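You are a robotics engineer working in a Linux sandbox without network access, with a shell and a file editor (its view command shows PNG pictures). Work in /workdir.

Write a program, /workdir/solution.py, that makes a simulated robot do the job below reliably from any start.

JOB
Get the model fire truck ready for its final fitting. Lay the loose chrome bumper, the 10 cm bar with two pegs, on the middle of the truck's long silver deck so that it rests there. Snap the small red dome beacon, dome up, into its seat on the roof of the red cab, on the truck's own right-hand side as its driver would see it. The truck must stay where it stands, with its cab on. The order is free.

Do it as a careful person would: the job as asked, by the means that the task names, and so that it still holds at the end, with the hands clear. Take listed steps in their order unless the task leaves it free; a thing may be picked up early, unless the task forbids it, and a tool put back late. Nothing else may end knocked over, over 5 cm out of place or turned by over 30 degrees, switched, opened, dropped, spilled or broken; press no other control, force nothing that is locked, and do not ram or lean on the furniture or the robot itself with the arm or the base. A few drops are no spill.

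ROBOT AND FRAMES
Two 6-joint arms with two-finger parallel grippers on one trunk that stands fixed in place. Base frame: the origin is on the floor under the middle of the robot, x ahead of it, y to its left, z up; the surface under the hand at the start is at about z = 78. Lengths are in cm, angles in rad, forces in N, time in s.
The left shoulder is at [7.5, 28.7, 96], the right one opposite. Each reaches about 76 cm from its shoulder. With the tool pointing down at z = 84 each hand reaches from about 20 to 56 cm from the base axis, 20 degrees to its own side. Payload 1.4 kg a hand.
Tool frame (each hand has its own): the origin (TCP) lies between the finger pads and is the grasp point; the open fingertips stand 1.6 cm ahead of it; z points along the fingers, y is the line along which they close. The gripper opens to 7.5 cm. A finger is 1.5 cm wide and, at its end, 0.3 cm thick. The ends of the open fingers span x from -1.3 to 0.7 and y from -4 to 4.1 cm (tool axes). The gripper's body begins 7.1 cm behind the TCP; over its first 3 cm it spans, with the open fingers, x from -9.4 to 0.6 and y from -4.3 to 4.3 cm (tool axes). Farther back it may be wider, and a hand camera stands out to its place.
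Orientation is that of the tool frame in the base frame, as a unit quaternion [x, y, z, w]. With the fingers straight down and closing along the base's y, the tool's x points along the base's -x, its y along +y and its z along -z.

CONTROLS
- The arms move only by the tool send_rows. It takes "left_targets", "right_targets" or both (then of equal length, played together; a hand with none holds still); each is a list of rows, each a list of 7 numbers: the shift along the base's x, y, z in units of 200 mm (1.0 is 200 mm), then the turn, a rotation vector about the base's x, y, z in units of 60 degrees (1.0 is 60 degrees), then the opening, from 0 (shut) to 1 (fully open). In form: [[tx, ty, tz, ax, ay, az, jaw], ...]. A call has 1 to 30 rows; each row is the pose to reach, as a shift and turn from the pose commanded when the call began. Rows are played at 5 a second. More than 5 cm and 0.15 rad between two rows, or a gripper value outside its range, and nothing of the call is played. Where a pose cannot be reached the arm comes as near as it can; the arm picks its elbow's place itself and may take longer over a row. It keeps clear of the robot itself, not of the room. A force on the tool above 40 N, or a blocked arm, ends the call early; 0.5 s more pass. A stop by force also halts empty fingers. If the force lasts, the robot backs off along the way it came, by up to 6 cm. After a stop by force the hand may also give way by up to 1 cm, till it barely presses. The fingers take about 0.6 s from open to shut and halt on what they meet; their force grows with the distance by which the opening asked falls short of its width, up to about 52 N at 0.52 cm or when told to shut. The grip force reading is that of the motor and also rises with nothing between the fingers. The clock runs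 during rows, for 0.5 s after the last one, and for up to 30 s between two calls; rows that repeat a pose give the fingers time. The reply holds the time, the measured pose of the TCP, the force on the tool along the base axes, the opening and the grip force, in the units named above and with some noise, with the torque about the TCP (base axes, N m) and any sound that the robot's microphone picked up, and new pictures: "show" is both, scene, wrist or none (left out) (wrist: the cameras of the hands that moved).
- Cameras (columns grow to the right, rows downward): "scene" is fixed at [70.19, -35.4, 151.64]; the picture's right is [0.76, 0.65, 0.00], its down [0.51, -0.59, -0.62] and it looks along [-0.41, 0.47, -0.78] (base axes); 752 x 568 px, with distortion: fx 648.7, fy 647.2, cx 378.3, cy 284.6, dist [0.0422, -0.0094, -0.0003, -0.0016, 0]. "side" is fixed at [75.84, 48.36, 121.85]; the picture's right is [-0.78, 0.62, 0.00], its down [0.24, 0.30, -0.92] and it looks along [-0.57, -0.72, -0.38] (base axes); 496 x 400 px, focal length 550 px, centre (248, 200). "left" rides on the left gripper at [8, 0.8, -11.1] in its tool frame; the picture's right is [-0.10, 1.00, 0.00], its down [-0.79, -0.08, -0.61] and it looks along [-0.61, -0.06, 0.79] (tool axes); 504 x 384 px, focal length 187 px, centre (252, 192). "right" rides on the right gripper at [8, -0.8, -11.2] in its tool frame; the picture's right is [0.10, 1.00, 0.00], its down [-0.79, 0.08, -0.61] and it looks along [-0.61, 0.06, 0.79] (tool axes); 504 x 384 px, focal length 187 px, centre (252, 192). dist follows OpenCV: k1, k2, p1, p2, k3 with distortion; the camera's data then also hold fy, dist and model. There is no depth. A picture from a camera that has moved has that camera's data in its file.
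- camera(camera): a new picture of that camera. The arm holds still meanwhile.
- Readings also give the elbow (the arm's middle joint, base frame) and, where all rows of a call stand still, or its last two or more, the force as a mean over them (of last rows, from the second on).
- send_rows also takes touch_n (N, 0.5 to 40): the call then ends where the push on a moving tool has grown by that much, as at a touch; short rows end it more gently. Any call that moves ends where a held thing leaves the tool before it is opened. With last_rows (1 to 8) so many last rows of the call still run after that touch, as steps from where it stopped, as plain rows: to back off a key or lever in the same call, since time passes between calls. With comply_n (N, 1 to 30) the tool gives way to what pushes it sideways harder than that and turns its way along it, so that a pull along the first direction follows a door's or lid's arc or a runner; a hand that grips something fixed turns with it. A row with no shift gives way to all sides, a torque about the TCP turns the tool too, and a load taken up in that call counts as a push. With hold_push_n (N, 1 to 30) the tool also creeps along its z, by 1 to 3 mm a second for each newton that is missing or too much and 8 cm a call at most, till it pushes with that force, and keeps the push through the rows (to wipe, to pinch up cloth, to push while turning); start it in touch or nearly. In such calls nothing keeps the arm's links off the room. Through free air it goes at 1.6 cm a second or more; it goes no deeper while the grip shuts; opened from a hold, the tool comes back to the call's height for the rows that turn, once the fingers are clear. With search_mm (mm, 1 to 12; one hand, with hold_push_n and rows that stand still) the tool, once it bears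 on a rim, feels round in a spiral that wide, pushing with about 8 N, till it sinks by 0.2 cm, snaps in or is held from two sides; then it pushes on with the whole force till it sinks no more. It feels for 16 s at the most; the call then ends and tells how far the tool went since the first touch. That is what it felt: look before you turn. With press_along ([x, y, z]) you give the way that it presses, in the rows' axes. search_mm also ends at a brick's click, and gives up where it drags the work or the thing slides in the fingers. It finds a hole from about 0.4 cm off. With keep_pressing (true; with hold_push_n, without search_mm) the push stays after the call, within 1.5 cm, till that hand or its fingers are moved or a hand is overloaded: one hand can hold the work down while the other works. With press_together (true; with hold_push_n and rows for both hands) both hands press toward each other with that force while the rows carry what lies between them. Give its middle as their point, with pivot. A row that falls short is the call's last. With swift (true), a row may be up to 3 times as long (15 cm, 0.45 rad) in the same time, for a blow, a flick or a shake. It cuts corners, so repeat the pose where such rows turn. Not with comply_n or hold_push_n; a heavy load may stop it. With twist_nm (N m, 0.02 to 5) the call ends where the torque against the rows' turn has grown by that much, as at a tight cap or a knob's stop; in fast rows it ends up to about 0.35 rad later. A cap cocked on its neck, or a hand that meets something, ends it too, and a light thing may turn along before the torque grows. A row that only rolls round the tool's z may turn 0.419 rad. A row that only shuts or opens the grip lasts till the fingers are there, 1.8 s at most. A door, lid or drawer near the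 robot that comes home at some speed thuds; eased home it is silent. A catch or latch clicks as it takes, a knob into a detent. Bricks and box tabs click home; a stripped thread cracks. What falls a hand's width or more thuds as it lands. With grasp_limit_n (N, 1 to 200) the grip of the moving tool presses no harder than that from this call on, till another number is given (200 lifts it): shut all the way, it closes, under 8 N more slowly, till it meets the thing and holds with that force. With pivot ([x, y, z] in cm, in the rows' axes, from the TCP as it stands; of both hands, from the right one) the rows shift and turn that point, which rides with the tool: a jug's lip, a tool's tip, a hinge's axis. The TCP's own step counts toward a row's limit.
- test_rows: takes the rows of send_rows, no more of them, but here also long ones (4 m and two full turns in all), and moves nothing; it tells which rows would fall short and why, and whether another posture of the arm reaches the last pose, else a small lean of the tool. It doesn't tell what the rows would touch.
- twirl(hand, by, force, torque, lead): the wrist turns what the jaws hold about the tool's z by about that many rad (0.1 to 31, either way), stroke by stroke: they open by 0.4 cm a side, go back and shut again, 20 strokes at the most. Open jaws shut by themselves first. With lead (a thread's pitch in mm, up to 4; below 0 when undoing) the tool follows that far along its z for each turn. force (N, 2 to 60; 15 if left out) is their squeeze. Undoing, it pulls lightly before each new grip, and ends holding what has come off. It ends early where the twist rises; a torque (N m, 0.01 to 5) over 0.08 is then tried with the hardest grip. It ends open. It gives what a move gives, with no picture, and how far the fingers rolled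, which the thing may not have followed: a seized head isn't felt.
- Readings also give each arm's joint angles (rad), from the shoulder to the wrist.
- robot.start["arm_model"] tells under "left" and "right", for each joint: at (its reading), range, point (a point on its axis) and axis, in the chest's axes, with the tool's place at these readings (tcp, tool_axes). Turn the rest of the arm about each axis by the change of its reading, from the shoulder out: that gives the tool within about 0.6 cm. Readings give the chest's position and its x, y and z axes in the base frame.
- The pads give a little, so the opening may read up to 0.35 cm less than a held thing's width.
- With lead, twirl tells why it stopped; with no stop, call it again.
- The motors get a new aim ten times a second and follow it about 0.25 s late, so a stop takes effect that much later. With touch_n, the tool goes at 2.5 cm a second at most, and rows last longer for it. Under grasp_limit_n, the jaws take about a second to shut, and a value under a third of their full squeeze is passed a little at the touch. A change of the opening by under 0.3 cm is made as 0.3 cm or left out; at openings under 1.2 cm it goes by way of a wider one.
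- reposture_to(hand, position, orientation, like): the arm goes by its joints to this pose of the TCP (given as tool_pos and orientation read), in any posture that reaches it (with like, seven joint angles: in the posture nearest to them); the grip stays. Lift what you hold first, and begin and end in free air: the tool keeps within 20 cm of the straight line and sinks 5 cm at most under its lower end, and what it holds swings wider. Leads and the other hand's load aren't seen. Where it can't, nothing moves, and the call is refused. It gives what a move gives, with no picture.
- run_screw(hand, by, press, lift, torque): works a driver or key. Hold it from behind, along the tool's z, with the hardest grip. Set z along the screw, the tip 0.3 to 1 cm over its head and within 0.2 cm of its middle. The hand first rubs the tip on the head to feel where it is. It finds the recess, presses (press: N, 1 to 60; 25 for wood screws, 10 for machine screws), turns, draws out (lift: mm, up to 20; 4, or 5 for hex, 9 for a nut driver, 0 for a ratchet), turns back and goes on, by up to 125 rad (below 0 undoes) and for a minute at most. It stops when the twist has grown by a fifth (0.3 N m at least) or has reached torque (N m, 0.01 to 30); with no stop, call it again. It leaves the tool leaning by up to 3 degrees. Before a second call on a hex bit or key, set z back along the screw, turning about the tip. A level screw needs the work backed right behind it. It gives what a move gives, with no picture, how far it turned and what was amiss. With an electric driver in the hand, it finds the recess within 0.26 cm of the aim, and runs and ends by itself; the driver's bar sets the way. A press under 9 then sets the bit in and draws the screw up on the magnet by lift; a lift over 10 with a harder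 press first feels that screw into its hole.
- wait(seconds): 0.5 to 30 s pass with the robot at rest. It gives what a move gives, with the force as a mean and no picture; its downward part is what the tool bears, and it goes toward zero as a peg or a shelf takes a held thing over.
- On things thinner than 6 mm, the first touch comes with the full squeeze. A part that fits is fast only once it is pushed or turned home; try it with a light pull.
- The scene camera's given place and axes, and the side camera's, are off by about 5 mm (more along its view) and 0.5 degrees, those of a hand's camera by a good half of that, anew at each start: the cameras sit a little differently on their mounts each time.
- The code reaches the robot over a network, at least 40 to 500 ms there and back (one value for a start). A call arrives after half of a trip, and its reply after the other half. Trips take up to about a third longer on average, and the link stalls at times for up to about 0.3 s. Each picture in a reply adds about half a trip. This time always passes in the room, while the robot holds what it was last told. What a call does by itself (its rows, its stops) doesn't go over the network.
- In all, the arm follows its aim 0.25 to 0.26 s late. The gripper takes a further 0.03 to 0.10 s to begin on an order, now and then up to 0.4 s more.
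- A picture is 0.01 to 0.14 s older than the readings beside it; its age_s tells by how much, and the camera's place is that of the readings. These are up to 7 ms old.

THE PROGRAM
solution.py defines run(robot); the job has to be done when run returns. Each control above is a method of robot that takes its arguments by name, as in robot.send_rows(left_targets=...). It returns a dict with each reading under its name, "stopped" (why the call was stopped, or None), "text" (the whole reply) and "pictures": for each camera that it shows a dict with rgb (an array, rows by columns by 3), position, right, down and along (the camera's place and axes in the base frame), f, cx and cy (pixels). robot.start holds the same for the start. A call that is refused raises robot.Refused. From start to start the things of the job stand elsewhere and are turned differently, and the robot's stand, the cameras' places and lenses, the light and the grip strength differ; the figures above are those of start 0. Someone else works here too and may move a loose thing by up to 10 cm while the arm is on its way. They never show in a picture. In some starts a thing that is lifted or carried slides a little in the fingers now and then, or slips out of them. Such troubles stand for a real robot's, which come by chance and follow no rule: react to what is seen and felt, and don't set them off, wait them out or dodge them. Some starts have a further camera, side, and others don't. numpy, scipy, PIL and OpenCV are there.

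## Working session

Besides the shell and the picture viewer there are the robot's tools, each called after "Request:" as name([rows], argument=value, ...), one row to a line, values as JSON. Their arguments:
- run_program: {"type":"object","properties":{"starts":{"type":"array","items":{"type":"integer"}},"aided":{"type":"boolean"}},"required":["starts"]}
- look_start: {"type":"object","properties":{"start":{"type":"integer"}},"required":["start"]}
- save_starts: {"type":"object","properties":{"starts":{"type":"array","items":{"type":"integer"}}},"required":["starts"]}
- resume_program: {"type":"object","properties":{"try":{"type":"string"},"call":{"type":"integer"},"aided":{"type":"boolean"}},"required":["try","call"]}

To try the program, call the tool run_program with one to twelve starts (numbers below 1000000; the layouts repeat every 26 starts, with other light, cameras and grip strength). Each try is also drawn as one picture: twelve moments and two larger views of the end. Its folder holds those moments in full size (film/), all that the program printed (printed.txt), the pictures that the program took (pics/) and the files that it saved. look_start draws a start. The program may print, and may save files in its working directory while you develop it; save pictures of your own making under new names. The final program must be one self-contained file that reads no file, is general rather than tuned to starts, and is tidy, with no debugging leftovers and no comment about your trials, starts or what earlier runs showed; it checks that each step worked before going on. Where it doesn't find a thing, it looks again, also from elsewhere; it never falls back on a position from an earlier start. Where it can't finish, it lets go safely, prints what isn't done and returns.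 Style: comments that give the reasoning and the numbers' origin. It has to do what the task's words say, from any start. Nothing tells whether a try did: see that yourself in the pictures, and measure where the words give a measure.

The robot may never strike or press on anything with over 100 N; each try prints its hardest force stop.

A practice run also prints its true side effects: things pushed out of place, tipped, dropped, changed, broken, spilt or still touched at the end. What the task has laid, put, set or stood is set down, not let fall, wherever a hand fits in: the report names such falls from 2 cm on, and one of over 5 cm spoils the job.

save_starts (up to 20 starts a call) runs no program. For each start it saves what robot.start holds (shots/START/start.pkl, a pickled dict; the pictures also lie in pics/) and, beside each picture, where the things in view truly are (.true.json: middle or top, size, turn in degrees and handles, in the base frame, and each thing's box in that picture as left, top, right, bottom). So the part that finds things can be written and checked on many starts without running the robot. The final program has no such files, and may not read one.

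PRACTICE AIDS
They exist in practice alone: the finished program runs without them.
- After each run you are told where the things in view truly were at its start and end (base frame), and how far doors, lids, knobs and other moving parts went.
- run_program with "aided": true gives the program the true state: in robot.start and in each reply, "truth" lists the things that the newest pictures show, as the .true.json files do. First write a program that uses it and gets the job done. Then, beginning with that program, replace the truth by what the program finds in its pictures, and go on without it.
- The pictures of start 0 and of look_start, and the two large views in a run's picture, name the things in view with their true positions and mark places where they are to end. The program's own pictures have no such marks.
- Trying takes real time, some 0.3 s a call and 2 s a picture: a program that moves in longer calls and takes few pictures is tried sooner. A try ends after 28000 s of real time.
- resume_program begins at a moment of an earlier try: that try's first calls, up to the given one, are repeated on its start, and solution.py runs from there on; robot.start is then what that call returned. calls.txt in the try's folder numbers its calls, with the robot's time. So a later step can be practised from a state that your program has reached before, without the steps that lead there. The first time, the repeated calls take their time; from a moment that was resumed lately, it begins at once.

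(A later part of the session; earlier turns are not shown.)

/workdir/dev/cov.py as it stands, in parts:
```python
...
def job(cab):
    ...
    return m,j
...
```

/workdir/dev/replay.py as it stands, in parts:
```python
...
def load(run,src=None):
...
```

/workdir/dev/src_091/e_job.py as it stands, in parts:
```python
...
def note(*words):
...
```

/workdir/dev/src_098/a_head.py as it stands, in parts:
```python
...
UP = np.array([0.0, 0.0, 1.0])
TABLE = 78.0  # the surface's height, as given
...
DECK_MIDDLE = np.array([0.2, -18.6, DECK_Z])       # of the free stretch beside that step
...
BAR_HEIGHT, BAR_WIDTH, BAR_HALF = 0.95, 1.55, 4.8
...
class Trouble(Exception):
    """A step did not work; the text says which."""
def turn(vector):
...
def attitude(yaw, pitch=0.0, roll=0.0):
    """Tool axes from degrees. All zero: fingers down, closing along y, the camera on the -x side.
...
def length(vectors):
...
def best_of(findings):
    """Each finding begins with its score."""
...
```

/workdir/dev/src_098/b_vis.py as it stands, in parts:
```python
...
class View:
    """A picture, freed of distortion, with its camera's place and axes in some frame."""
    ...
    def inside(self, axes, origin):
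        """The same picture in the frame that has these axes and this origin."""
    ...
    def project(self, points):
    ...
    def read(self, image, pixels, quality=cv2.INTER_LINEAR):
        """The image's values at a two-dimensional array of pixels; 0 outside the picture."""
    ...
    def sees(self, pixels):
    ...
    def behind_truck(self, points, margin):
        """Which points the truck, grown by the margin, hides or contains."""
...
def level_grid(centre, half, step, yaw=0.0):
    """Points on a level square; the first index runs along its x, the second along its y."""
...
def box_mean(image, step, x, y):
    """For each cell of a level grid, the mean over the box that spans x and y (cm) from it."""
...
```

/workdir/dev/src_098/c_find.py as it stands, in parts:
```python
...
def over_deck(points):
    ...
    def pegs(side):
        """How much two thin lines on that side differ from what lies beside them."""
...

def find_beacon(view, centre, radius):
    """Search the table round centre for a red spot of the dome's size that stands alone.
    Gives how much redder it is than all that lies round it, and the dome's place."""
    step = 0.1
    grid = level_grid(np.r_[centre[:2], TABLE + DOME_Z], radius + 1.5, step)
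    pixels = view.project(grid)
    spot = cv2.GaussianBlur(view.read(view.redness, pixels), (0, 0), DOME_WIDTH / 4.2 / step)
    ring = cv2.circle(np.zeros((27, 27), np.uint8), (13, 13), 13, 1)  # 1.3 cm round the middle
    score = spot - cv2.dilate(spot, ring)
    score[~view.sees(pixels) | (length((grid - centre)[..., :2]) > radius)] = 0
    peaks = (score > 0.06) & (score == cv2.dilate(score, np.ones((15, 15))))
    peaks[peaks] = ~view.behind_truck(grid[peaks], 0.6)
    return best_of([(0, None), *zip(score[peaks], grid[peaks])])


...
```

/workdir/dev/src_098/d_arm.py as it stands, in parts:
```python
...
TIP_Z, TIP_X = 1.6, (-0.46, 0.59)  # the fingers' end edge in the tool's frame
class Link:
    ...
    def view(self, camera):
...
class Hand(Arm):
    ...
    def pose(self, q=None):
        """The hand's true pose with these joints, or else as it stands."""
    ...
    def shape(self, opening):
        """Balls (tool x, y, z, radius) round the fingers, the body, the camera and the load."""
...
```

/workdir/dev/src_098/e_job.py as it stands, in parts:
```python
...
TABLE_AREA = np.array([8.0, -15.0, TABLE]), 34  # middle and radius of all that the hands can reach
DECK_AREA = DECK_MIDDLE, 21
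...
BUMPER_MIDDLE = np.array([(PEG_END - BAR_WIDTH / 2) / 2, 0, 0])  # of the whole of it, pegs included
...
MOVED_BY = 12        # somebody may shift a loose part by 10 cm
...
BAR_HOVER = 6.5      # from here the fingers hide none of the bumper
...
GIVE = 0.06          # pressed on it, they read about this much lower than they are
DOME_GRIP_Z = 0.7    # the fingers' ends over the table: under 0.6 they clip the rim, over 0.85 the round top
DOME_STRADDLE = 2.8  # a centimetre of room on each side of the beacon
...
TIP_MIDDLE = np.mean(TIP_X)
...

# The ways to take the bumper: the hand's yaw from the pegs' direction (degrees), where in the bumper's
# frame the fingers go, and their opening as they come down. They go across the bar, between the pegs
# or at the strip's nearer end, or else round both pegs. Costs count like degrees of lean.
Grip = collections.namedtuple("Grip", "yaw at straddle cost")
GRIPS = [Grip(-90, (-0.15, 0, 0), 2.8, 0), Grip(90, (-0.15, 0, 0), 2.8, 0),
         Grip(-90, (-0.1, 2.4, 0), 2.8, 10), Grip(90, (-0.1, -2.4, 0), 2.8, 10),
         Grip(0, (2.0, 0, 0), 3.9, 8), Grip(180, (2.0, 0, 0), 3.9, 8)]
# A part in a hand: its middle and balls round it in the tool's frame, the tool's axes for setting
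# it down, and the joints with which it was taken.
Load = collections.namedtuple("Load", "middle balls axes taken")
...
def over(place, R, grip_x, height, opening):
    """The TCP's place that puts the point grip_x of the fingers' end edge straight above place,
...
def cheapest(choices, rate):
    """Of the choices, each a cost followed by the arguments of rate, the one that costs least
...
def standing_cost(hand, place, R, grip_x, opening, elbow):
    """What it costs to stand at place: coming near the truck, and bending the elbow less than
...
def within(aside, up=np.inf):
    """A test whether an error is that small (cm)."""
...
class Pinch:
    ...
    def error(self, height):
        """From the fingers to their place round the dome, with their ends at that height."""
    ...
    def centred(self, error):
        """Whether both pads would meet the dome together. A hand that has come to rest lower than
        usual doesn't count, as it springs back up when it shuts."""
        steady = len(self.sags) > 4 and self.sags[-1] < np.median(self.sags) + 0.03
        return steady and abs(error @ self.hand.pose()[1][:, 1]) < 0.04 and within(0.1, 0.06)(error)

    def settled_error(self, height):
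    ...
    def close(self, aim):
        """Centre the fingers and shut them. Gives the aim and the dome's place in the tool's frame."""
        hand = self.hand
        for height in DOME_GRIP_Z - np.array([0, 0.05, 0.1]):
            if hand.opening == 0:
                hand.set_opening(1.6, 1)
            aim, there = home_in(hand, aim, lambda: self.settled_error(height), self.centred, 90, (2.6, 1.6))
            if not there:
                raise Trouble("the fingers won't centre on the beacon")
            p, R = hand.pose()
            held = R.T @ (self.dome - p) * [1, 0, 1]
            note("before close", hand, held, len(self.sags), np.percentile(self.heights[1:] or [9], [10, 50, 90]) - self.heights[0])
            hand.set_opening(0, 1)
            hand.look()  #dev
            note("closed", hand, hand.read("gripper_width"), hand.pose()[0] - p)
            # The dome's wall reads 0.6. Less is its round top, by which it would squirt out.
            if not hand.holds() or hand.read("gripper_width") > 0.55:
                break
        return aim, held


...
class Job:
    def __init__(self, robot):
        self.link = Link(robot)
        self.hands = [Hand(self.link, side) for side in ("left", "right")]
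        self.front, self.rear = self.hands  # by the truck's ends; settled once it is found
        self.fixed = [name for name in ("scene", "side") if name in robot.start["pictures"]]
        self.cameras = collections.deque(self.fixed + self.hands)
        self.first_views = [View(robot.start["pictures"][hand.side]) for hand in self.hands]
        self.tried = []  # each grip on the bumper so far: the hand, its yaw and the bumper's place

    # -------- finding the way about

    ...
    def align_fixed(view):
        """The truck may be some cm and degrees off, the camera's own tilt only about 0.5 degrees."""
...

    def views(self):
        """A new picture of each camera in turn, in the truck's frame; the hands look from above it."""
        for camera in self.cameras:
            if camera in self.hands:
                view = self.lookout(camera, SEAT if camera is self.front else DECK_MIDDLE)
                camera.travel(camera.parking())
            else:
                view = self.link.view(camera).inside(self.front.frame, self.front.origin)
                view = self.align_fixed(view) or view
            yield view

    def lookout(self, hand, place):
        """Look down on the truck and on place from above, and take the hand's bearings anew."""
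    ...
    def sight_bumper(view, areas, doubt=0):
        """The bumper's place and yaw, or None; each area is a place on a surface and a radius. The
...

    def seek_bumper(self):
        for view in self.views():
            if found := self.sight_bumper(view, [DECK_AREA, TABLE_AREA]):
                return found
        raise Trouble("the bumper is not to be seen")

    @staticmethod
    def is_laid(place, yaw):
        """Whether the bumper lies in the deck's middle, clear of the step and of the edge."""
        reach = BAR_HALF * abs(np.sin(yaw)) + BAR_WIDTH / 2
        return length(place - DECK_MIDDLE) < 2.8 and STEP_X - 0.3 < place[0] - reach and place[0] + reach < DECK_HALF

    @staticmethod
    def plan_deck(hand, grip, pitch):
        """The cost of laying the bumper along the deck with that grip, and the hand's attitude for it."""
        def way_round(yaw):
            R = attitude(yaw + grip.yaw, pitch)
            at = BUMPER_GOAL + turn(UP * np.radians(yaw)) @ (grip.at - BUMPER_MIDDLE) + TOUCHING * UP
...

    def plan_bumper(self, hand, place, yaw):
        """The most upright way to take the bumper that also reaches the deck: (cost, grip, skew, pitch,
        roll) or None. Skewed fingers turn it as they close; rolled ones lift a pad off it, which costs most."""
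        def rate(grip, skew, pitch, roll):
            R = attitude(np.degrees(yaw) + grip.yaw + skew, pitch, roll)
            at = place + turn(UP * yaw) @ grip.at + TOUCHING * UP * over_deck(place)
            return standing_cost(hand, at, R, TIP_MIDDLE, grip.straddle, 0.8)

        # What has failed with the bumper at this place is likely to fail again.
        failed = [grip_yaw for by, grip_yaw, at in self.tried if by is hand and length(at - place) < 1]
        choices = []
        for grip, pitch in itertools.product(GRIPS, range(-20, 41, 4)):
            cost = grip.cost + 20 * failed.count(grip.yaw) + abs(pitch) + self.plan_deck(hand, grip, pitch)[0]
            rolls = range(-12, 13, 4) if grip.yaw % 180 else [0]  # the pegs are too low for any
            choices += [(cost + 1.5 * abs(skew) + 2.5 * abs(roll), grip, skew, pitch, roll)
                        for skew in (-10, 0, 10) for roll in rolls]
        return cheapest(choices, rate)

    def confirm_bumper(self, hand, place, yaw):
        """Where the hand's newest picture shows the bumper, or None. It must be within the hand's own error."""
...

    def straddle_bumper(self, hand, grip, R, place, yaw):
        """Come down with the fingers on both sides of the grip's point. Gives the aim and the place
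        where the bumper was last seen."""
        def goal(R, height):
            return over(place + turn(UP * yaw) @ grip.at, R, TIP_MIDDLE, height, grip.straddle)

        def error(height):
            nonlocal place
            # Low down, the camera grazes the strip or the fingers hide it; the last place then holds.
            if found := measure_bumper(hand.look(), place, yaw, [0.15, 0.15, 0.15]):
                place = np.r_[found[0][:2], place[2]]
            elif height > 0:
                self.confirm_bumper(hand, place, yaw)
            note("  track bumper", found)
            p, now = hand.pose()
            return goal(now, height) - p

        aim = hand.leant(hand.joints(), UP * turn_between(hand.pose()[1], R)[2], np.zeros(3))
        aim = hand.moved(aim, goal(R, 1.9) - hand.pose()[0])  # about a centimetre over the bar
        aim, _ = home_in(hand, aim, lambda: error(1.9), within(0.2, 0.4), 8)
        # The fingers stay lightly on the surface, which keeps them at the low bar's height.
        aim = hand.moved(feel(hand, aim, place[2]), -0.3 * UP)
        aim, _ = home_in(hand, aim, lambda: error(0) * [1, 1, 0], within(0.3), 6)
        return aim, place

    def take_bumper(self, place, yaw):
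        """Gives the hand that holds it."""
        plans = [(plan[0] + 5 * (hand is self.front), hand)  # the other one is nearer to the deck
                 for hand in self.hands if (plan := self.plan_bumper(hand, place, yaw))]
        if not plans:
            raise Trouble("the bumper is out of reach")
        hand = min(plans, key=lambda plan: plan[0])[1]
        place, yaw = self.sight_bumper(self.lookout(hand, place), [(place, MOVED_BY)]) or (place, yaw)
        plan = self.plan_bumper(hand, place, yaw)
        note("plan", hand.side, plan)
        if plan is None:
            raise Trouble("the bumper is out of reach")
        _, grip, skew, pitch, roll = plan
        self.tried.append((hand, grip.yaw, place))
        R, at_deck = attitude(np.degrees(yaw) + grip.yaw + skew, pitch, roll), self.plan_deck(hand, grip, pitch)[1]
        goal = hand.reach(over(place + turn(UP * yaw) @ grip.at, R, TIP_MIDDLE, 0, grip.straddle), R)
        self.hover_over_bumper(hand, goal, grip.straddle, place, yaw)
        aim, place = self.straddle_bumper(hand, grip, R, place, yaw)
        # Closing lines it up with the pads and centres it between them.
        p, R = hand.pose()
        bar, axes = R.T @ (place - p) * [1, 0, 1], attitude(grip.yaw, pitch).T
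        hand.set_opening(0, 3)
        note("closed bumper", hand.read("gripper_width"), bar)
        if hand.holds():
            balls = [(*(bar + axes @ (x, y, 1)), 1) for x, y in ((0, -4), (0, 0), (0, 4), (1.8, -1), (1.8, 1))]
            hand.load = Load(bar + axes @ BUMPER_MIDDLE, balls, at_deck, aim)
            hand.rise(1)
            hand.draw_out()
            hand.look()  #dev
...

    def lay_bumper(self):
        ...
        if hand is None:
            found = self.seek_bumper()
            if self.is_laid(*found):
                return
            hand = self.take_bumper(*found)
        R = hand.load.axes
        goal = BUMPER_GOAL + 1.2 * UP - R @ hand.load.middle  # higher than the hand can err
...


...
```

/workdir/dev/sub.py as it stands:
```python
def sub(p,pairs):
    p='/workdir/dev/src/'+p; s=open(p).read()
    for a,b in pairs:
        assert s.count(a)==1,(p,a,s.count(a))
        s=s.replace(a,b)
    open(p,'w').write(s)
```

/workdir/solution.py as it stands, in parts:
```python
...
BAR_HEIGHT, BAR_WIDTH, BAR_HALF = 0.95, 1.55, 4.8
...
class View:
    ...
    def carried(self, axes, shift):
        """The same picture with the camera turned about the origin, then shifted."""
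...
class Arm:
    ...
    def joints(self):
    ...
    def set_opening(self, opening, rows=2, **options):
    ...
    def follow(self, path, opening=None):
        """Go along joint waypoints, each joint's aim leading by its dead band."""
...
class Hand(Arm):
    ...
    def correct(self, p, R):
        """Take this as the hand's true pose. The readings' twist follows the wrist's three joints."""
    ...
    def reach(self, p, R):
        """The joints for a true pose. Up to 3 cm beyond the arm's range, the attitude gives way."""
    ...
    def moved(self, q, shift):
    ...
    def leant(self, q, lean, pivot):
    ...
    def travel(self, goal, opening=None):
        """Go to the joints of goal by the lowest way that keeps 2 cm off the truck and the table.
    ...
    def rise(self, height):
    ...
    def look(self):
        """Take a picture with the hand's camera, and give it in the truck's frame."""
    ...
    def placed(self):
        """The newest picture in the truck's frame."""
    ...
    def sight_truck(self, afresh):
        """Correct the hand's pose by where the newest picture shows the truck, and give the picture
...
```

```bash
cd /workdir/dev; cat > v3.py <<'E'
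import sys,pickle,cv2,numpy as np,types,time
from multiprocessing import Pool
m=types.ModuleType('m'); exec(compile(''.join(open('/workdir/dev/src/'+f).read() for f in ('a_head.py','b_vis.py','c_find.py','d_arm.py','e_job.py')),'s','exec'),m.__dict__)
m.note=lambda *a:None
exec(open('/workdir/dev/fb.py').read(),m.__dict__)
def mk(d):
    v=m.View.__new__(m.View); v.__dict__.update({k:(x.astype(np.float32) if x.dtype==np.float16 else x) for k,x in d.items()}); return v
def one(i):
    cv2.setNumThreads(1)
    run,n,d,c,yaw,tilt,na,a=R[i]; v=mk(d); t0=time.process_time()
    deck=c[2]>83
    lv=m.DECK_Z if deck else m.TABLE
    near=np.r_[c[:2]+[1,3],lv]
    s,p,y=m.find_bar(v,near,16,lv)
    s2,p2,y2=m.find_bar(v,m.DECK_MIDDLE,21,m.DECK_Z) if not deck else m.find_bar(v,np.array([12,-20,78.]),16,m.TABLE)
    cam='scene' if v.red.shape[1]>700 else 'side' if v.red.shape[0]==400 else 'hover' if a else 'look'
    ty=yaw if tilt<60 or tilt>100 else yaw+90
    e=(p-c)@m.turn(m.UP*y); dy=(np.degrees(y)-ty+90)%180-90
    ok=np.hypot(*e[:2])<2
    return cam,deck,tilt,ok,s,s2,'%s %d %-5s %s t%d  %.2f %s e%.1f %.1f dy%.0f | other %.2f %s  %.1fs'%(run,n,cam,'deck' if deck else 'tabl',tilt,s,'T' if ok else 'F %s'%p[:2].round(),e[0],e[1],dy,s2,p2[:2].round(),time.process_time()-t0)
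if __name__=='__main__':
    R=sum((pickle.load(open(f,'rb')) for f in sys.argv[1:]),[])
    seen=set(); I=[]
    for i,r in enumerate(R):
        k=(r[0],tuple(np.round(r[2]['place']/3)),tuple(r[3].round()),r[5]//20)
        if k not in seen: seen.add(k); I.append(i)
    O=Pool(2).map(one,I)
    for o in sorted(O,key=lambda o:(o[2]>45,o[0],o[1])): print(o[-1])
E
cat > fb.py <<'E'
def find_bar(view, centre, radius, level):
    step=0.2
    middle = np.r_[centre[:2], level + 0.8]
    colours = np.log(cv2.merge([view.red, view.green, view.blue]) + 20)
    def oddness(grid):
        pixels=view.project(grid)
        flat=view.read(colours,pixels)
        off=flat-cv2.medianBlur((flat*45).astype(np.uint8),25)/np.float32(45)
        odd=np.hypot(off[...,1],2*(off[...,2]-off[...,0])).clip(max=0.7)
        borne=over_deck(grid) if level>TABLE+3 else ~view.behind_truck(grid,0.3)
        return (odd*(borne&view.sees(pixels))).astype(np.float32)
    half=radius+8
    odd=oddness(level_grid(middle,half,step))
    def best_at(yaw, near, radius):
        grid=level_grid(near,radius+7,step,yaw)
        image=view.read(odd,((grid-middle)[...,1::-1]+half)/step)
        parts=np.array([box_mean(image,step,(-0.5,0.5),(y,y+2.3)) for y in (-4.6,-2.3,0,2.3)])
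        sides=np.array([box_mean(image,step,x,(-3,3)) for x in ((-2.4,-1.4),(1.4,2.4))])
        ends=np.array([box_mean(image,step,(-0.5,0.5),y) for y in ((-7,-5.3),(5.3,7))])
        score=(parts.mean(0)+parts.min(0))/2-sides.mean(0)-ends.mean(0)
        score[length(grid-near)>radius]=-1
        cell = np.unravel_index(score.argmax(), score.shape)
        return score[cell], grid[cell], yaw
    _, near, yaw = best_of(best_at(yaw, middle, radius) for yaw in np.radians(np.arange(0, 180, 6)))
    score, near, yaw = best_of(best_at(yaw + by, near, 1) for by in np.radians(np.arange(-4, 4.1, 1)))
    return score, near - UP * 0.8, yaw
E
time python3 v3.py sb1.pkl
```

```text
098_start179 83 hover tabl t0  0.30 F [ 16. -48.] e-4.5 -13.3 dy13 | other 0.22 [  1. -30.]  1.2s
098_start184 62 hover tabl t3  0.26 T e-1.3 -1.1 dy2 | other 0.22 [ 1. -8.]  1.0s
098_start185 197 hover tabl t3  0.29 T e1.0 0.6 dy-7 | other 0.27 [ 0. -8.]  1.2s
098_start186 84 hover tabl t0  0.28 T e-0.9 -0.9 dy0 | other 0.17 [ -4. -36.]  1.2s
098_start186 92 hover tabl t0  0.44 F [ 16. -47.] e-4.7 -13.3 dy16 | other 0.20 [ -4. -35.]  1.3s
098_start186 104 hover tabl t0  0.29 T e-1.1 -0.3 dy-2 | other 0.45 [  4. -17.]  1.1s
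098_start187 326 hover tabl t2  0.32 T e-1.2 0.2 dy-4 | other 0.62 [  4. -16.]  1.0s
098_start188 94 hover tabl t2  0.16 F [ 14. -46.] e-4.0 -9.2 dy29 | other 0.15 [  0. -38.]  1.2s
098_start189 123 hover tabl t2  0.32 F [  6. -19.] e-6.2 -4.0 dy-87 | other 0.16 [  1. -14.]  1.2s
098_start190 90 hover tabl t0  0.27 T e1.3 -0.6 dy-2 | other 0.31 [ -2. -14.]  1.1s
098_start191 163 hover tabl t3  0.23 T e-0.9 -0.1 dy1 | other 0.33 [ -3. -12.]  1.2s
098_start192 151 hover tabl t5  0.23 T e-1.1 -0.1 dy-6 | other 0.18 [ 1. -8.]  1.2s
098_start193 381 hover tabl t0  0.29 T e1.0 0.7 dy0 | other 0.13 [ -2. -24.]  0.9s
098_start225 81 hover tabl t0  0.24 F [ 15. -31.] e-2.3 3.3 dy-4 | other 0.12 [  4. -21.]  1.1s
098_start225 83 hover tabl t0  0.20 T e-0.9 -0.4 dy-7 | other 0.12 [  4. -26.]  1.2s
099_start189 123 hover tabl t2  0.32 F [  6. -19.] e-6.2 -4.0 dy-87 | other 0.16 [  1. -14.]  1.3s
098_start179 81 look  tabl t0  0.56 F [ 15. -48.] e-7.3 -11.7 dy24 | other 0.26 [-0. -8.]  1.2s
098_start184 60 look  tabl t3  0.24 T e-0.4 -0.2 dy-3 | other 0.30 [-0. -8.]  1.0s
098_start185 195 look  tabl t3  0.28 T e0.3 0.8 dy-7 | other 0.27 [-0. -8.]  1.2s
098_start186 81 look  tabl t0  0.57 F [ 15. -48.] e-7.1 -12.0 dy25 | other 0.24 [  4. -35.]  1.0s
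098_start186 97 look  tabl t0  0.05 F [ 15. -19.] e0.4 -15.8 dy-40 | other 0.41 [ 0. -8.]  1.3s
098_start187 324 look  tabl t2  0.24 T e-0.9 -0.5 dy3 | other 0.27 [-0. -8.]  1.1s
098_start188 92 look  tabl t2  0.55 F [ 16. -48.] e-7.2 -9.6 dy49 | other 0.28 [-0. -8.]  1.2s
098_start189 121 look  tabl t2  0.08 T e1.0 -1.6 dy3 | other 0.25 [-0. -8.]  1.3s
098_start190 88 look  tabl t0  0.28 T e1.6 0.4 dy-1 | other 0.24 [-0. -8.]  1.3s
098_start191 161 look  tabl t3  0.25 T e-0.3 -0.1 dy-0 | other 0.27 [-0. -8.]  1.2s
098_start192 144 look  tabl t5  0.14 T e-0.9 -1.6 dy13 | other 0.43 [-0. -8.]  1.1s
098_start192 147 look  tabl t5  0.25 T e-0.4 -0.2 dy0 | other 0.30 [-0. -8.]  1.1s
098_start193 379 look  tabl t0  0.56 F [ 15. -48.] e-6.9 -12.2 dy74 | other 0.29 [-0. -8.]  1.2s
098_start225 79 look  tabl t0  0.23 T e-0.3 0.5 dy5 | other 0.23 [ 1. -8.]  1.3s
099_start189 121 look  tabl t2  0.08 T e1.0 -1.6 dy3 | other 0.25 [-0. -8.]  1.2s
098_start186 131 look  deck t0  0.43 F [-0. -8.] e10.6 0.4 dy89 | other 0.07 [ 15. -19.]  1.0s
098_start192 175 look  deck t0  0.42 F [-0. -8.] e10.6 0.4 dy89 | other 0.08 [ 15. -19.]  0.9s
098_start179 79 scene tabl t0  0.47 F [ 16. -48.] e-7.4 -12.0 dy26 | other 0.24 [ 0. -8.]  1.2s
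098_start184 58 scene tabl t3  0.17 T e-1.2 0.1 dy2 | other 0.27 [ 0. -8.]  1.2s
098_start185 193 scene tabl t3  0.24 T e0.5 0.2 dy-7 | other 0.27 [ 0. -8.]  1.1s
098_start186 79 scene tabl t0  0.35 T e-1.1 -0.7 dy0 | other 0.27 [ 0. -8.]  1.1s
098_start187 322 scene tabl t2  0.27 T e-1.1 0.2 dy1 | other 0.26 [ 0. -8.]  1.0s
098_start188 90 scene tabl t2  0.23 T e-1.0 -0.5 dy0 | other 0.26 [ 0. -8.]  1.1s
098_start189 119 scene tabl t2  0.21 T e1.5 0.6 dy11 | other 0.39 [ 0. -8.]  1.3s
098_start190 86 scene tabl t0  0.35 T e0.9 -0.0 dy-1 | other 0.26 [-0. -8.]  1.1s
098_start191 159 scene tabl t3  0.21 T e-0.9 0.1 dy-1 | other 0.33 [-0. -8.]  1.0s
098_start193 377 scene tabl t0  0.32 T e1.0 0.3 dy1 | other 0.26 [ 0. -8.]  1.1s
098_start225 77 scene tabl t0  0.13 T e-0.8 -0.1 dy-4 | other 0.26 [-0. -8.]  1.1s
099_start189 119 scene tabl t2  0.21 T e1.5 0.6 dy11 | other 0.39 [ 0. -8.]  1.1s
098_start179 110 scene deck t0  0.31 T e1.6 -0.4 dy1 | other 0.05 [  6. -12.]  1.0s
098_start184 85 scene deck t0  0.27 F [ 0. -8.] e11.0 0.6 dy88 | other 0.15 [  6. -34.]  1.0s
098_start185 218 scene deck t0  0.26 F [ 0. -8.] e10.6 0.2 dy89 | other 0.14 [  6. -33.]  1.0s
098_start187 354 scene deck t0  0.24 F [ 0. -8.] e10.6 0.8 dy89 | other 0.05 [  6. -31.]  1.0s
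098_start188 120 scene deck t0  0.26 F [ 0. -8.] e11.2 0.0 dy-90 | other 0.10 [  6. -19.]  1.0s
098_start190 113 scene deck t0  0.25 F [ 0. -8.] e10.6 0.6 dy-90 | other 0.05 [  6. -13.]  0.8s
098_start191 190 scene deck t0  0.33 F [-0. -8.] e10.8 0.4 dy88 | other 0.04 [ 15. -17.]  1.0s
098_start193 405 scene deck t0  0.25 F [ 0. -8.] e10.6 1.2 dy87 | other 0.10 [  6. -18.]  0.9s
098_start225 105 scene deck t0  0.24 F [ 0. -8.] e10.8 1.2 dy87 | other 0.03 [ 15. -15.]  1.0s
098_start186 88 side  tabl t0  0.12 F [  9. -33.] e-1.3 1.6 dy-10 | other 0.10 [ -2. -25.]  1.3s
098_start189 150 look  tabl t90  0.15 F [ 12. -15.] e-0.1 -2.1 dy-12 | other 0.40 [ 0. -8.]  1.1s
098_start189 153 look  tabl t90  0.09 F [ 12. -15.] e-0.3 -2.6 dy-19 | other 0.26 [-0. -8.]  1.1s
098_start189 157 look  tabl t90  0.10 F [ 12. -15.] e-0.1 -2.1 dy-12 | other 0.40 [ 0. -8.]  1.0s
099_start189 161 look  tabl t120  0.17 T e-0.9 -0.7 dy2 | other 0.40 [ 0. -8.]  1.2s
099_start189 164 look  tabl t120  0.11 F [ 13. -14.] e-1.6 -1.8 dy8 | other 0.26 [-0. -8.]  1.4s
099_start189 181 look  tabl t120  0.19 T e-1.0 -1.2 dy-6 | other 0.40 [ 0. -8.]  1.2s
099_start189 193 look  tabl t120  0.15 T e-0.8 -1.2 dy-5 | other 0.41 [ 0. -8.]  1.2s
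098_start189 154 scene tabl t90  0.20 T e0.1 0.0 dy0 | other 0.39 [ 0. -8.]  1.2s
099_start189 165 scene tabl t120  0.43 T e-1.1 0.1 dy1 | other 0.39 [ 0. -8.]  1.2s
098_start189 147 side  tabl t90  0.11 F [  6. -24.] e-5.6 -9.5 dy-71 | other 0.27 [ 0. -9.]  0.9s
099_start189 158 side  tabl t120  0.23 T e-0.6 0.6 dy8 | other 0.28 [ 0. -9.]  1.2s
real	0m41.714s
user	1m14.137s
sys	0m1.410s
```

```bash
cd /workdir/dev; cat > fb.py <<'E'
def changes(view, before, place, yaw):
    now, then = (cv2.merge([v.red, v.green, v.blue]) for v in (view, before))
    box = np.array(list(itertools.product((-3, 3), (-5.5, 5.5), (0, 2.5)))) @ turn(UP * yaw).T + place
    covered = cv2.fillConvexPoly(np.zeros_like(now), cv2.convexHull(before.project(box).astype(np.int32)), (1, 1, 1))
    then = np.where(covered, cv2.medianBlur(then.astype(np.uint8), 45), then)
    red, green, blue = cv2.split(np.log((now + 20) / (then + 20)))
    return np.hypot(green, 2 * (blue - red)).clip(max=0.5)

def find_bar(view, image, centre, radius):
    step = 0.2
    def best_at(yaw, near, radius):
        grid=level_grid(near,radius+7,step,yaw)
        flat=view.read(image,view.project(grid))
        parts=np.array([box_mean(flat,step,(-0.6,0.6),(y,y+2.3)) for y in (-4.6,-2.3,0,2.3)])
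        sides=np.array([box_mean(flat,step,x,(-3,3)) for x in ((-2.6,-1.6),(1.6,2.6))])
        score=(parts.mean(0)+parts.min(0))/2-sides.mean(0)
        score[length(grid-near)>radius]=-1
        cells=score>0.03
        score[cells]=np.where(~view.behind_truck(grid[cells],0)&(over_deck(grid[cells])==over_deck(centre)),score[cells],0)
        cell = np.unravel_index(score.argmax(), score.shape)
        return score[cell], grid[cell], yaw
    _, near, yaw = best_of(best_at(yaw, centre+0.8*UP, radius) for yaw in np.radians(np.arange(0, 180, 6)))
    score, near, yaw = best_of(best_at(yaw + by, near, 1) for by in np.radians(np.arange(-4, 4.1, 1)))
    return score, near - UP * 0.8, yaw
E
cat > v4.py <<'E'
from v3 import *
def cam(d): return 'scene' if d['red'].shape[1]>700 else 'side' if d['red'].shape[0]==400 else None
def one(ij):
    cv2.setNumThreads(1)
    b,a=(R[k] for k in ij); vb,va=mk(b[2]),mk(a[2]); t0=time.process_time()
    im=m.changes(va,vb,np.r_[b[3][:2],78],np.radians(b[4]))
    F=[m.find_bar(vb,im,*ar) for ar in (m.TABLE_AREA,m.DECK_AREA)]
    c,yaw,tilt=a[3:6]; deck=int(c[2]>83); s,p,y=F[deck]
    ty=yaw if tilt<60 or tilt>100 else yaw+90
    e=(p-c)@m.turn(m.UP*y); dy=(np.degrees(y)-ty+90)%180-90
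    u,v=vb.project(c).astype(int); crop=cv2.copyMakeBorder(im,80,80,80,80,0)[v:v+160,u:u+160]
    return '%s %d-%d %-5s %s t%d  %.2f e%.1f %.1f dy%.0f | other %.2f %s  %.1fs'%(a[0],b[1],a[1],cam(a[2]),'deck' if deck else 'tabl',tilt,s,e[0],e[1],dy,F[1-deck][0],F[1-deck][1][:2].round(),time.process_time()-t0),crop
if __name__=='__main__':
    R=sum((pickle.load(open(f,'rb')) for f in sys.argv[1:]),[])
    first={}; P=[]; seen=set()
    for i,r in enumerate(R):
        k=(r[0],cam(r[2]))
        if k[1] is None: continue
        if k not in first: first[k]=i
        elif (k,tuple(r[3].round())) not in seen: seen.add((k,tuple(r[3].round()))); P.append((first[k],i))
    O=Pool(2).map(one,P)
    for o in O: print(o[0])
    ims=[(o[1]*510).astype(np.uint8) for o in O]
    while len(ims)%7: ims.append(ims[0]*0)
    cv2.imwrite('m.png',np.vstack([np.hstack(ims[i:i+7]) for i in range(0,len(ims),7)]))
E
time python3 v4.py sb1.pkl
```

```text
098_start179 79-110 scene deck t0  0.34 e1.4 -0.6 dy-1 | other 0.22 [ 15. -36.]  2.2s
098_start184 58-85 scene deck t0  0.33 e1.4 -0.8 dy0 | other 0.18 [ 14. -16.]  2.6s
098_start185 193-218 scene deck t0  0.35 e1.1 -0.5 dy-1 | other 0.15 [ 14. -16.]  2.2s
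098_start187 322-354 scene deck t0  0.31 e1.1 -0.7 dy0 | other 0.12 [ -0. -40.]  2.2s
098_start188 90-120 scene deck t0  0.20 e0.8 -2.0 dy8 | other 0.30 [ 14. -37.]  2.3s
098_start189 119-154 scene tabl t90  0.35 e-0.3 0.8 dy-1 | other 0.07 [  5. -11.]  2.0s
098_start189 147-162 side  tabl t90  0.13 e-1.8 -2.8 dy81 | other 0.03 [  7. -28.]  2.3s
098_start190 86-113 scene deck t0  0.31 e-0.9 -0.1 dy1 | other 0.14 [ 15. -15.]  2.3s
098_start191 159-190 scene deck t0  0.34 e-17.1 -5.3 dy55 | other 0.37 [ -5. -32.]  1.8s
098_start193 377-405 scene deck t0  0.16 e-2.1 -1.0 dy17 | other 0.12 [ 14. -33.]  2.2s
098_start225 77-105 scene deck t0  0.24 e0.5 0.3 dy-3 | other 0.42 [ -8. -35.]  2.2s
099_start189 119-165 scene tabl t120  0.38 e-0.7 0.8 dy-3 | other 0.08 [  5. -10.]  2.4s
099_start189 158-173 side  tabl t120  0.30 e-0.1 -0.0 dy-2 | other 0.03 [ 6. -2.]  1.9s
real	0m15.857s
user	0m27.320s
sys	0m2.515s
```

View /workdir/dev/m.png

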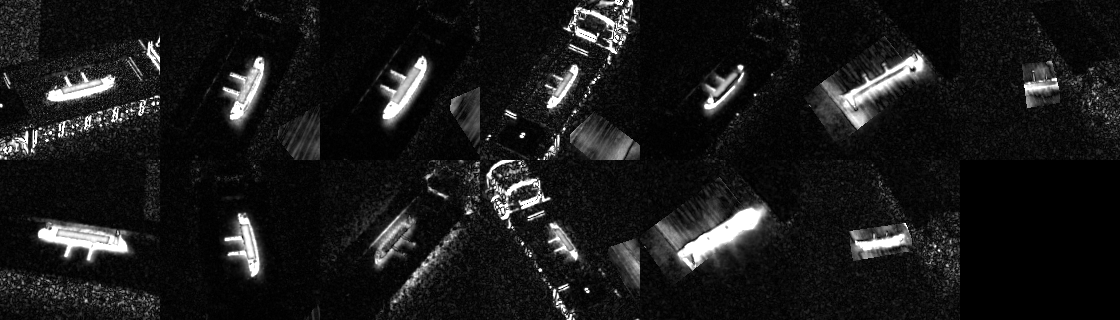

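```bash
cd /workdir/dev; python3 - <<'E'
s=open('fb.py').read()
s=s.replace("cv2.medianBlur(then.astype(np.uint8), 45)","cv2.medianBlur(now.astype(np.uint8), 41)")
open('fb.py','w').write(s)
s=open('v4.py').read()
s=s.replace("(m.TABLE_AREA,m.DECK_AREA)","((np.r_[b[3][:2],78],16),(m.DECK_MIDDLE,10))")
open('v4.py','w').write(s)
E
time python3 v4.py sb1.pkl
```

```text
098_start179 79-110 scene deck t0  0.34 e1.4 -0.6 dy-1 | other 0.07 [ 15. -35.]  0.8s
098_start184 58-85 scene deck t0  0.33 e1.4 -0.8 dy0 | other 0.10 [ 15. -16.]  0.8s
098_start185 193-218 scene deck t0  0.35 e1.1 -0.5 dy-1 | other 0.08 [ 15. -17.]  0.8s
098_start187 322-354 scene deck t0  0.31 e1.1 -0.7 dy0 | other 0.10 [  5. -25.]  0.8s
098_start188 90-120 scene deck t0  0.20 e0.8 -2.0 dy8 | other 0.10 [ 16. -34.]  0.8s
098_start189 119-154 scene tabl t90  0.27 e-0.4 1.0 dy-1 | other 0.06 [  5. -11.]  0.8s
098_start189 147-162 side  tabl t90  0.13 e-1.8 -2.7 dy79 | other 0.03 [  8. -14.]  0.7s
098_start190 86-113 scene deck t0  0.31 e-0.9 -0.1 dy1 | other 0.10 [ 15. -15.]  0.8s
098_start191 159-190 scene deck t0  0.33 e1.0 -0.4 dy0 | other 0.10 [ 15. -24.]  0.7s
098_start193 377-405 scene deck t0  0.16 e-2.1 -1.0 dy17 | other 0.04 [  5. -23.]  0.7s
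098_start225 77-105 scene deck t0  0.24 e0.5 0.3 dy-3 | other 0.18 [ 15. -28.]  0.8s
099_start189 119-165 scene tabl t120  0.36 e-0.7 0.2 dy1 | other 0.07 [  5. -10.]  0.8s
099_start189 158-173 side  tabl t120  0.30 e0.0 0.0 dy0 | other 0.03 [  7. -16.]  0.7s
real	0m6.463s
user	0m10.768s
sys	0m0.597s
```

```bash
cd /workdir/dev; cat > v5.py <<'E'
from cov import *
import itertools
m,j=job((45,14.8))
def plan(hand,place,yaw,grips,skews):
    def rate(grip, skew, pitch, roll):
        R = m.attitude(np.degrees(yaw) + grip.yaw + skew, pitch, roll)
        return m.standing_cost(hand, place + m.turn(m.UP * yaw) @ grip.at, R, m.TIP_MIDDLE, grip.straddle, 0.8)
    ch=[]
    for grip,pitch in itertools.product(grips,range(-20,41,4)):
        cost=grip.cost+abs(pitch)+j.plan_deck(hand,grip,pitch)[0]
        ch+=[(cost+1.5*abs(s)+2.5*abs(r),grip,s,pitch,r) for s in skews for r in range(-12,13,4)]
    return m.cheapest(ch,rate)
G=[m.Grip(y,(0,a,0),4.5,4*abs(a)) for y in(-90,90) for a in(-2.4,0,2.4)]
for p,d in (((9.9,-13.9),79),((11.6,-12.1),82),((12,-14),90),((12,-14),110),((14,-10),100),((13,-12),60),((13,-12),130)):
    for sk in ((-10,0,10),range(-30,31,10)):
        print(p,d,len(sk),[plan(h,np.r_[p,78.],np.radians(d),G,sk) for h in j.hands])
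E
python3 v5.py | sed 's/np.float64//g; s/Grip//g; s/\([0-9]\.[0-9]\)[0-9]*/\1/g'
```

```text
(9.9, -13.9) 79 3 [(99.4, (yaw=-90, at=(0, 0, 0), straddle=4.5, cost=0), 10, 24, 0), (80.3, (yaw=-90, at=(0, 0, 0), straddle=4.5, cost=0), 0, 20, 12)]
(9.9, -13.9) 79 7 [(99.4, (yaw=-90, at=(0, 0, 0), straddle=4.5, cost=0), 10, 24, 0), (80.3, (yaw=-90, at=(0, 0, 0), straddle=4.5, cost=0), 0, 20, 12)]
(11.6, -12.1) 82 3 [(107.1, (yaw=-90, at=(0, 2.4, 0), straddle=4.5, cost=9.6), 10, 24, 0), (110.8, (yaw=-90, at=(0, 2.4, 0), straddle=4.5, cost=9.6), 0, 20, 12)]
(11.6, -12.1) 82 7 [(107.1, (yaw=-90, at=(0, 2.4, 0), straddle=4.5, cost=9.6), 10, 24, 0), (110.8, (yaw=-90, at=(0, 2.4, 0), straddle=4.5, cost=9.6), 0, 20, 12)]
(12, -14) 90 3 [(92.0, (yaw=-90, at=(0, 2.4, 0), straddle=4.5, cost=9.6), 0, 24, 0), (89.1, (yaw=-90, at=(0, 2.4, 0), straddle=4.5, cost=9.6), 0, 20, 12)]
(12, -14) 90 7 [(92.0, (yaw=-90, at=(0, 2.4, 0), straddle=4.5, cost=9.6), 0, 24, 0), (89.1, (yaw=-90, at=(0, 2.4, 0), straddle=4.5, cost=9.6), 0, 20, 12)]
(12, -14) 110 3 [(87.2, (yaw=-90, at=(0, 0, 0), straddle=4.5, cost=0), 0, 20, -12), (95.3, (yaw=-90, at=(0, 0, 0), straddle=4.5, cost=0), 0, 28, 4)]
(12, -14) 110 7 [(87.2, (yaw=-90, at=(0, 0, 0), straddle=4.5, cost=0), 0, 20, -12), (95.3, (yaw=-90, at=(0, 0, 0), straddle=4.5, cost=0), 0, 28, 4)]
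(14, -10) 100 3 [(107.4, (yaw=-90, at=(0, 2.4, 0), straddle=4.5, cost=9.6), 10, 24, -4), (154.7, (yaw=-90, at=(0, 2.4, 0), straddle=4.5, cost=9.6), 10, 28, 8)]
(14, -10) 100 7 [(107.4, (yaw=-90, at=(0, 2.4, 0), straddle=4.5, cost=9.6), 10, 24, -4), (154.7, (yaw=-90, at=(0, 2.4, 0), straddle=4.5, cost=9.6), 10, 28, 8)]
(13, -12) 60 3 [None, None]
(13, -12) 60 7 [(119.4, (yaw=-90, at=(0, -2.4, 0), straddle=4.5, cost=9.6), -30, 36, 0), (175.4, (yaw=-90, at=(0, 0, 0), straddle=4.5, cost=0), 30, 28, 12)]
(13, -12) 130 3 [(87.1, (yaw=-90, at=(0, 0, 0), straddle=4.5, cost=0), 0, 24, -12), (100.9, (yaw=-90, at=(0, 2.4, 0), straddle=4.5, cost=9.6), 0, 28, 0)]
(13, -12) 130 7 [(87.1, (yaw=-90, at=(0, 0, 0), straddle=4.5, cost=0), 0, 24, -12), (100.9, (yaw=-90, at=(0, 2.4, 0), straddle=4.5, cost=9.6), 0, 28, 0)]
```

```bash
cd /workdir/dev; cat > ed1.py <<'E'
from sub import sub
sub('c_find.py',[('''def find_beacon(view, centre, radius):''','''def changes(view, before, place, yaw):
    """How much each pixel differs from an earlier view by the same fixed camera. Where the bumper
    lay then, at that place and yaw, a pixel is compared with its surroundings instead."""
    now, then = (cv2.merge([v.red, v.green, v.blue]) for v in (view, before))
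    box = np.array(list(itertools.product((-3, 3), (-5.5, 5.5), (0, 2.5)))) @ turn(UP * yaw).T + place
    covered = cv2.fillConvexPoly(np.zeros_like(now), cv2.convexHull(before.project(box).astype(np.int32)), (1, 1, 1))
    then = np.where(covered, cv2.medianBlur(now.astype(np.uint8), 41), then)
    red, green, blue = cv2.split(np.log((now + 20) / (then + 20)))
    return np.hypot(green, 2 * (blue - red)).clip(max=0.5)  # shadows change no colour, so that counts double


def find_bar(view, image, centre, radius):
    """Search the surface round centre for a streak of the bumper's size where the image is high.
    Gives the score, the place and the yaw."""
    step, lift = 0.2, UP * BAR_WIDTH / 2

    def best_at(yaw, middle, radius):
        grid = level_grid(middle, radius + 5, step, yaw)
        flat = view.read(image, view.project(grid))
        quarters = np.array([box_mean(flat, step, (-0.6, 0.6), (y, y + 2.3)) for y in (-4.6, -2.3, 0, 2.3)])
        beside = np.mean([box_mean(flat, step, x, (-3, 3)) for x in ((-2.6, -1.6), (1.6, 2.6))], axis=0)
        score = (quarters.mean(axis=0) + quarters.min(axis=0)) / 2 - beside
        cells = (score > 0) & (length(grid - middle) < radius) & (over_deck(grid) == over_deck(centre))
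        cells[cells] = ~view.behind_truck(grid[cells], 0)
        cell = np.unravel_index((score * cells).argmax(), score.shape)
        return score[cell] * cells[cell], grid[cell], yaw

    _, middle, yaw = best_of(best_at(yaw, centre + lift, radius) for yaw in np.radians(np.arange(0, 180, 6)))
    score, middle, yaw = best_of(best_at(yaw + by, middle, 1) for by in np.radians(np.arange(-4, 5)))
    return score, middle - lift, yaw


def find_beacon(view, centre, radius):''')])
sub('e_job.py',[
('''DOME_GRIP_Z = 0.7    # the fingers' ends over the table: under 0.6 they clip the rim, over 0.85 the round top''',
 '''DOME_GRIP_Z = 0.68   # the fingers' ends over the table: under 0.6 they clip the rim, over 0.8 the round top'''),
('''# The ways to take the bumper: the hand's yaw from the pegs' direction (degrees), where in the bumper's
# frame the fingers go, and their opening as they come down. They go across the bar, between the pegs
# or at the strip's nearer end, or else round both pegs. Costs count like degrees of lean.
Grip = collections.namedtuple("Grip", "yaw at straddle cost")
GRIPS = [Grip(-90, (-0.15, 0, 0), 2.8, 0), Grip(90, (-0.15, 0, 0), 2.8, 0),
         Grip(-90, (-0.1, 2.4, 0), 2.8, 10), Grip(90, (-0.1, -2.4, 0), 2.8, 10),
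         Grip(0, (2.0, 0, 0), 3.9, 8), Grip(180, (2.0, 0, 0), 3.9, 8)]
''','''# The ways to take the bumper: the hand's yaw from the pegs' direction and how far it may differ from
# that (degrees), where in the bumper's frame the fingers go, and their opening as they come down. They
# go across the bar, between the pegs or at the strip's nearer end, or else round both pegs.
# Costs count like degrees of lean.
Grip = collections.namedtuple("Grip", "yaw skew at straddle cost")
GRIPS = [Grip(-90, 10, (-0.15, 0, 0), 2.8, 0), Grip(90, 10, (-0.15, 0, 0), 2.8, 0),
         Grip(-90, 10, (-0.1, 2.4, 0), 2.8, 10), Grip(90, 10, (-0.1, -2.4, 0), 2.8, 10),
         Grip(0, 10, (2.0, 0, 0), 3.9, 8), Grip(180, 10, (2.0, 0, 0), 3.9, 8)]
# Fallen on its face, it has its pegs out of the way, but its place is known less well.
FALLEN_GRIPS = [Grip(yaw, 30, (0, y, 0), 4.5, 4 * abs(y)) for yaw in (-90, 90) for y in (-2, 0, 2)]
'''),
('''        """Whether both pads would meet the dome together. A hand that has come to rest lower than
        usual doesn't count, as it springs back up when it shuts."""
        steady = len(self.sags) > 4 and self.sags[-1] < np.median(self.sags) + 0.03
        return steady and abs(error @ self.hand.pose()[1][:, 1]) < 0.04 and within(0.1, 0.06)(error)
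''','''        """Whether both pads would meet the dome together, and with its middle inside their edges.
        A hand that has come to rest lower than usual doesn't count, as it springs back up when it shuts."""
        p, R = self.hand.pose()
        x, y, z = R.T @ (self.dome - p)
        steady = len(self.sags) > 4 and self.sags[-1] < np.median(self.sags) + 0.03
        return steady and abs(y) < 0.04 and x < TIP_X[1] - 0.02 and z < TIP_Z - 0.03 and within(0.1, 0.06)(error)
'''),
('self.centred, 90, (2.6, 1.6))','self.centred, 150, (2.6, 1.6))'),
('DOME_GRIP_Z - np.array([0, 0.05, 0.1])','DOME_GRIP_Z - np.array([0, 0.04, 0.08])'),
('''        self.tried = []  # each grip on the bumper so far: the hand, its yaw and the bumper's place
''','''        self.tried = []   # each grip on the bumper so far: the hand, its yaw and the bumper's place
        self.before = {}  # by fixed camera: a view from before the bumper was touched, its place and its yaw
'''),
('''                view = self.link.view(camera).inside(self.front.frame, self.front.origin)
                view = self.align_fixed(view) or view
            yield view
''','''                view = self.fixed_view(camera)
            yield view
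'''),
('''    def views(self):''','''    def fixed_view(self, camera):
        view = self.link.view(camera).inside(self.front.frame, self.front.origin)
        return self.align_fixed(view) or view

    def views(self):'''),
('''    def seek_bumper(self):
        for view in self.views():
            if found := self.sight_bumper(view, [DECK_AREA, TABLE_AREA]):
                return found
        raise Trouble("the bumper is not to be seen")
''','''    def seek_bumper(self):
        """The bumper's place and yaw, and whether it has fallen over."""
        for view in self.views():
            if found := self.sight_bumper(view, [DECK_AREA, TABLE_AREA]):
                return *found, False
        # If it has slipped from the fingers, it may hide its strip. Bare chrome looks like anything,
        # but it shows as a change on the way to the deck: by 0.2 to 0.4, against 0.1 for shadows.
        findings = [(0, None, None)]
        for camera, (before, place, yaw) in self.before.items():
            image = changes(self.link.view(camera), before, place, yaw)
            findings += [find_bar(before, image, *area) for area in ((self.tried[-1][2], 16), (DECK_MIDDLE, 10))]
        score, place, yaw = best_of(findings)
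        note("sight fallen bumper", findings)
        if score < 0.15:
            raise Trouble("the bumper is not to be seen")
        return place, yaw, True
'''),
('''    def plan_bumper(self, hand, place, yaw):''','''    def plan_bumper(self, hand, grips, place, yaw):'''),
('itertools.product(GRIPS, range(-20, 41, 4))','itertools.product(grips, range(-20, 41, 4))'),
('for skew in (-10, 0, 10) for roll in rolls]','for skew in range(-grip.skew, grip.skew + 1, 10) for roll in rolls]'),
])
E
python3 ed1.py; grep -n "def confirm_bumper" -A 125 src/e_job.py | head -5
```

```text
613:    def confirm_bumper(self, hand, place, yaw):
614-        """Where the hand's newest picture shows the bumper, or None. It must be within the hand's own error."""
615-        found = self.sight_bumper(hand.placed(), [(place, MOVED_BY)], 0.5)
616-        if found and (length(found[0] - place) > 2.5 or np.cos(found[1] - yaw) < np.cos(0.15)):
617-            raise Trouble("the bumper has been moved")
```

```bash
cd /workdir/dev; cat > ed2.py <<'E'
from sub import sub
s=open('src/e_job.py').read()
a=s.index('    def confirm_bumper(self'); b=s.index('    def straddle_bumper(self')
s=s[:a]+'''    def confirm_bumper(self, hand, place, yaw):
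        """Where the hand's newest picture shows the bumper, or None. It must be within the hand's own error."""
        found = self.sight_bumper(hand.placed(), [(place, MOVED_BY)], 0.5)
        if found and (length(found[0] - place) > 2.5 or abs(np.sin(found[1] - yaw)) > 0.15):
            raise Trouble("the bumper has been moved")
        return found

    def hover_over_bumper(self, hand, goal, opening, place, yaw, fallen):
        """Take the hand above the joints of goal, see that the bumper is still at place, and correct the
        hand's pose by it. Gleams or the truck may hide the strip from one point of view.
        Gives whether the pegs are on the side that they seemed to be on from afar."""
        ahead = hand.pose(goal)[1][:, 0] * [-1, -1, 0]
        stands = [hand.moved(goal, (BAR_HOVER + up) * UP + by * ahead) for up in (0, 4) for by in (0, 4, 8)]
        strip = place + np.array([(x, y, BAR_HEIGHT) for x in (-1, 1) for y in (-3, 3)]) @ turn(UP * yaw).T
        free = [q for q in stands if not hand.own.carried(*hand.pose(q)[::-1]).behind_truck(strip, 0).any()]
        if fallen or not free:  # with no strip in view, the truck has to serve as the landmark
            hand.travel(stands[0], opening)
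            hand.look()
            hand.sight_truck(afresh=False)
            return True
        for q in free[:3]:
            hand.travel(q, opening)
            hand.look()
            if found := self.confirm_bumper(hand, place, yaw):
                p, R = hand.pose()
                hand.correct(p + place - found[0], turn(UP * np.arctan(np.tan(yaw - found[1]))) @ R)
                return np.cos(yaw - found[1]) > 0
        raise Trouble("the bumper is not where it was")

'''+s[b:]
a=s.index('    def take_bumper(self'); b=s.index('        aim, place = self.straddle_bumper(')
s=s[:a]+'''    def take_bumper(self, place, yaw, fallen):
        """Gives the hand that holds it."""
        grips, middle = (FALLEN_GRIPS, np.zeros(3)) if fallen else (GRIPS, BUMPER_MIDDLE)
        if not fallen:
            self.before = {camera: (self.fixed_view(camera), place, yaw) for camera in self.fixed}
        plans = [(plan[0] + 5 * (hand is self.front), hand)  # the other one is nearer to the deck
                 for hand in self.hands if (plan := self.plan_bumper(hand, grips, place, yaw))]
        if not plans:
            raise Trouble("the bumper is out of reach")
        hand = min(plans, key=lambda plan: plan[0])[1]
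        place, yaw = self.sight_bumper(self.lookout(hand, place), [(place, MOVED_BY)]) or (place, yaw)
        for yaw in (yaw, yaw + np.pi):
            plan = self.plan_bumper(hand, grips, place, yaw)
            note("plan", hand.side, plan)
            if plan is None:
                raise Trouble("the bumper is out of reach")
            _, grip, skew, pitch, roll = plan
            self.tried.append((hand, grip.yaw, place))
            R, at_deck = attitude(np.degrees(yaw) + grip.yaw + skew, pitch, roll), self.plan_deck(hand, grip, pitch)[1]
            goal = hand.reach(over(place + turn(UP * yaw) @ grip.at, R, TIP_MIDDLE, 0, grip.straddle), R)
            if self.hover_over_bumper(hand, goal, grip.straddle, place, yaw, fallen):
                break
        else:
            raise Trouble("the bumper's pegs can't be made out")
'''+s[b:]
open('src/e_job.py','w').write(s)
sub('e_job.py',[
('Load(bar + axes @ BUMPER_MIDDLE, balls','Load(bar + axes @ middle, balls'),
('((self.tried[-1][2], 16), (DECK_MIDDLE, 10))','((place, 16), (DECK_MIDDLE, 10))'),
('''            found = self.seek_bumper()
            if self.is_laid(*found):
                return
            hand = self.take_bumper(*found)
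''','''            place, yaw, fallen = self.seek_bumper()
            if self.is_laid(place, yaw):
                return
            hand = self.take_bumper(place, yaw, fallen)
'''),
('''        found = self.seek_bumper()
        note("final", found)
        if not self.is_laid(*found):
''','''        place, yaw, _ = self.seek_bumper()
        note("final", place, yaw, _)
        if not self.is_laid(place, yaw):
'''),
])
E
python3 ed2.py; cat > xb.py <<'E'

# test hook: no beacon; the first carry is dropped from a rolled hand
Job.seat_beacon=lambda self:None
_take=Job.take_bumper; _n=[0]
def _t(self,*a):
    hand=_take(self,*a); _n[0]+=1
    if _n[0]==1:
        hand.rise(2.5)
        p,R=hand.pose(); b=np.array(hand.load.balls)[:,:3]@R.T
        along=(b[2]-b[0])/8; pegs=(b[3]+b[4])/2-b[1]
        s=np.sign(np.cross(along,pegs)[2])
        for _ in range(6): hand.follow([hand.leant(hand.joints(),along*s*0.15,np.array([0,0,1.6]))])
        hand.look(); note('tilted bumper',hand.pose()[0])
        hand.set_opening(5.0,3); hand.look(); note('dropped bumper'); hand.load=None; hand.rise(4)
        raise Trouble('test drop')
    return hand
Job.take_bumper=_t
E
./mk.sh ../xb.py; python3 -m py_compile ../solution.py; python3 -m pyflakes ../solution.py 2>/dev/null | head
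```

```text
(no output)
```

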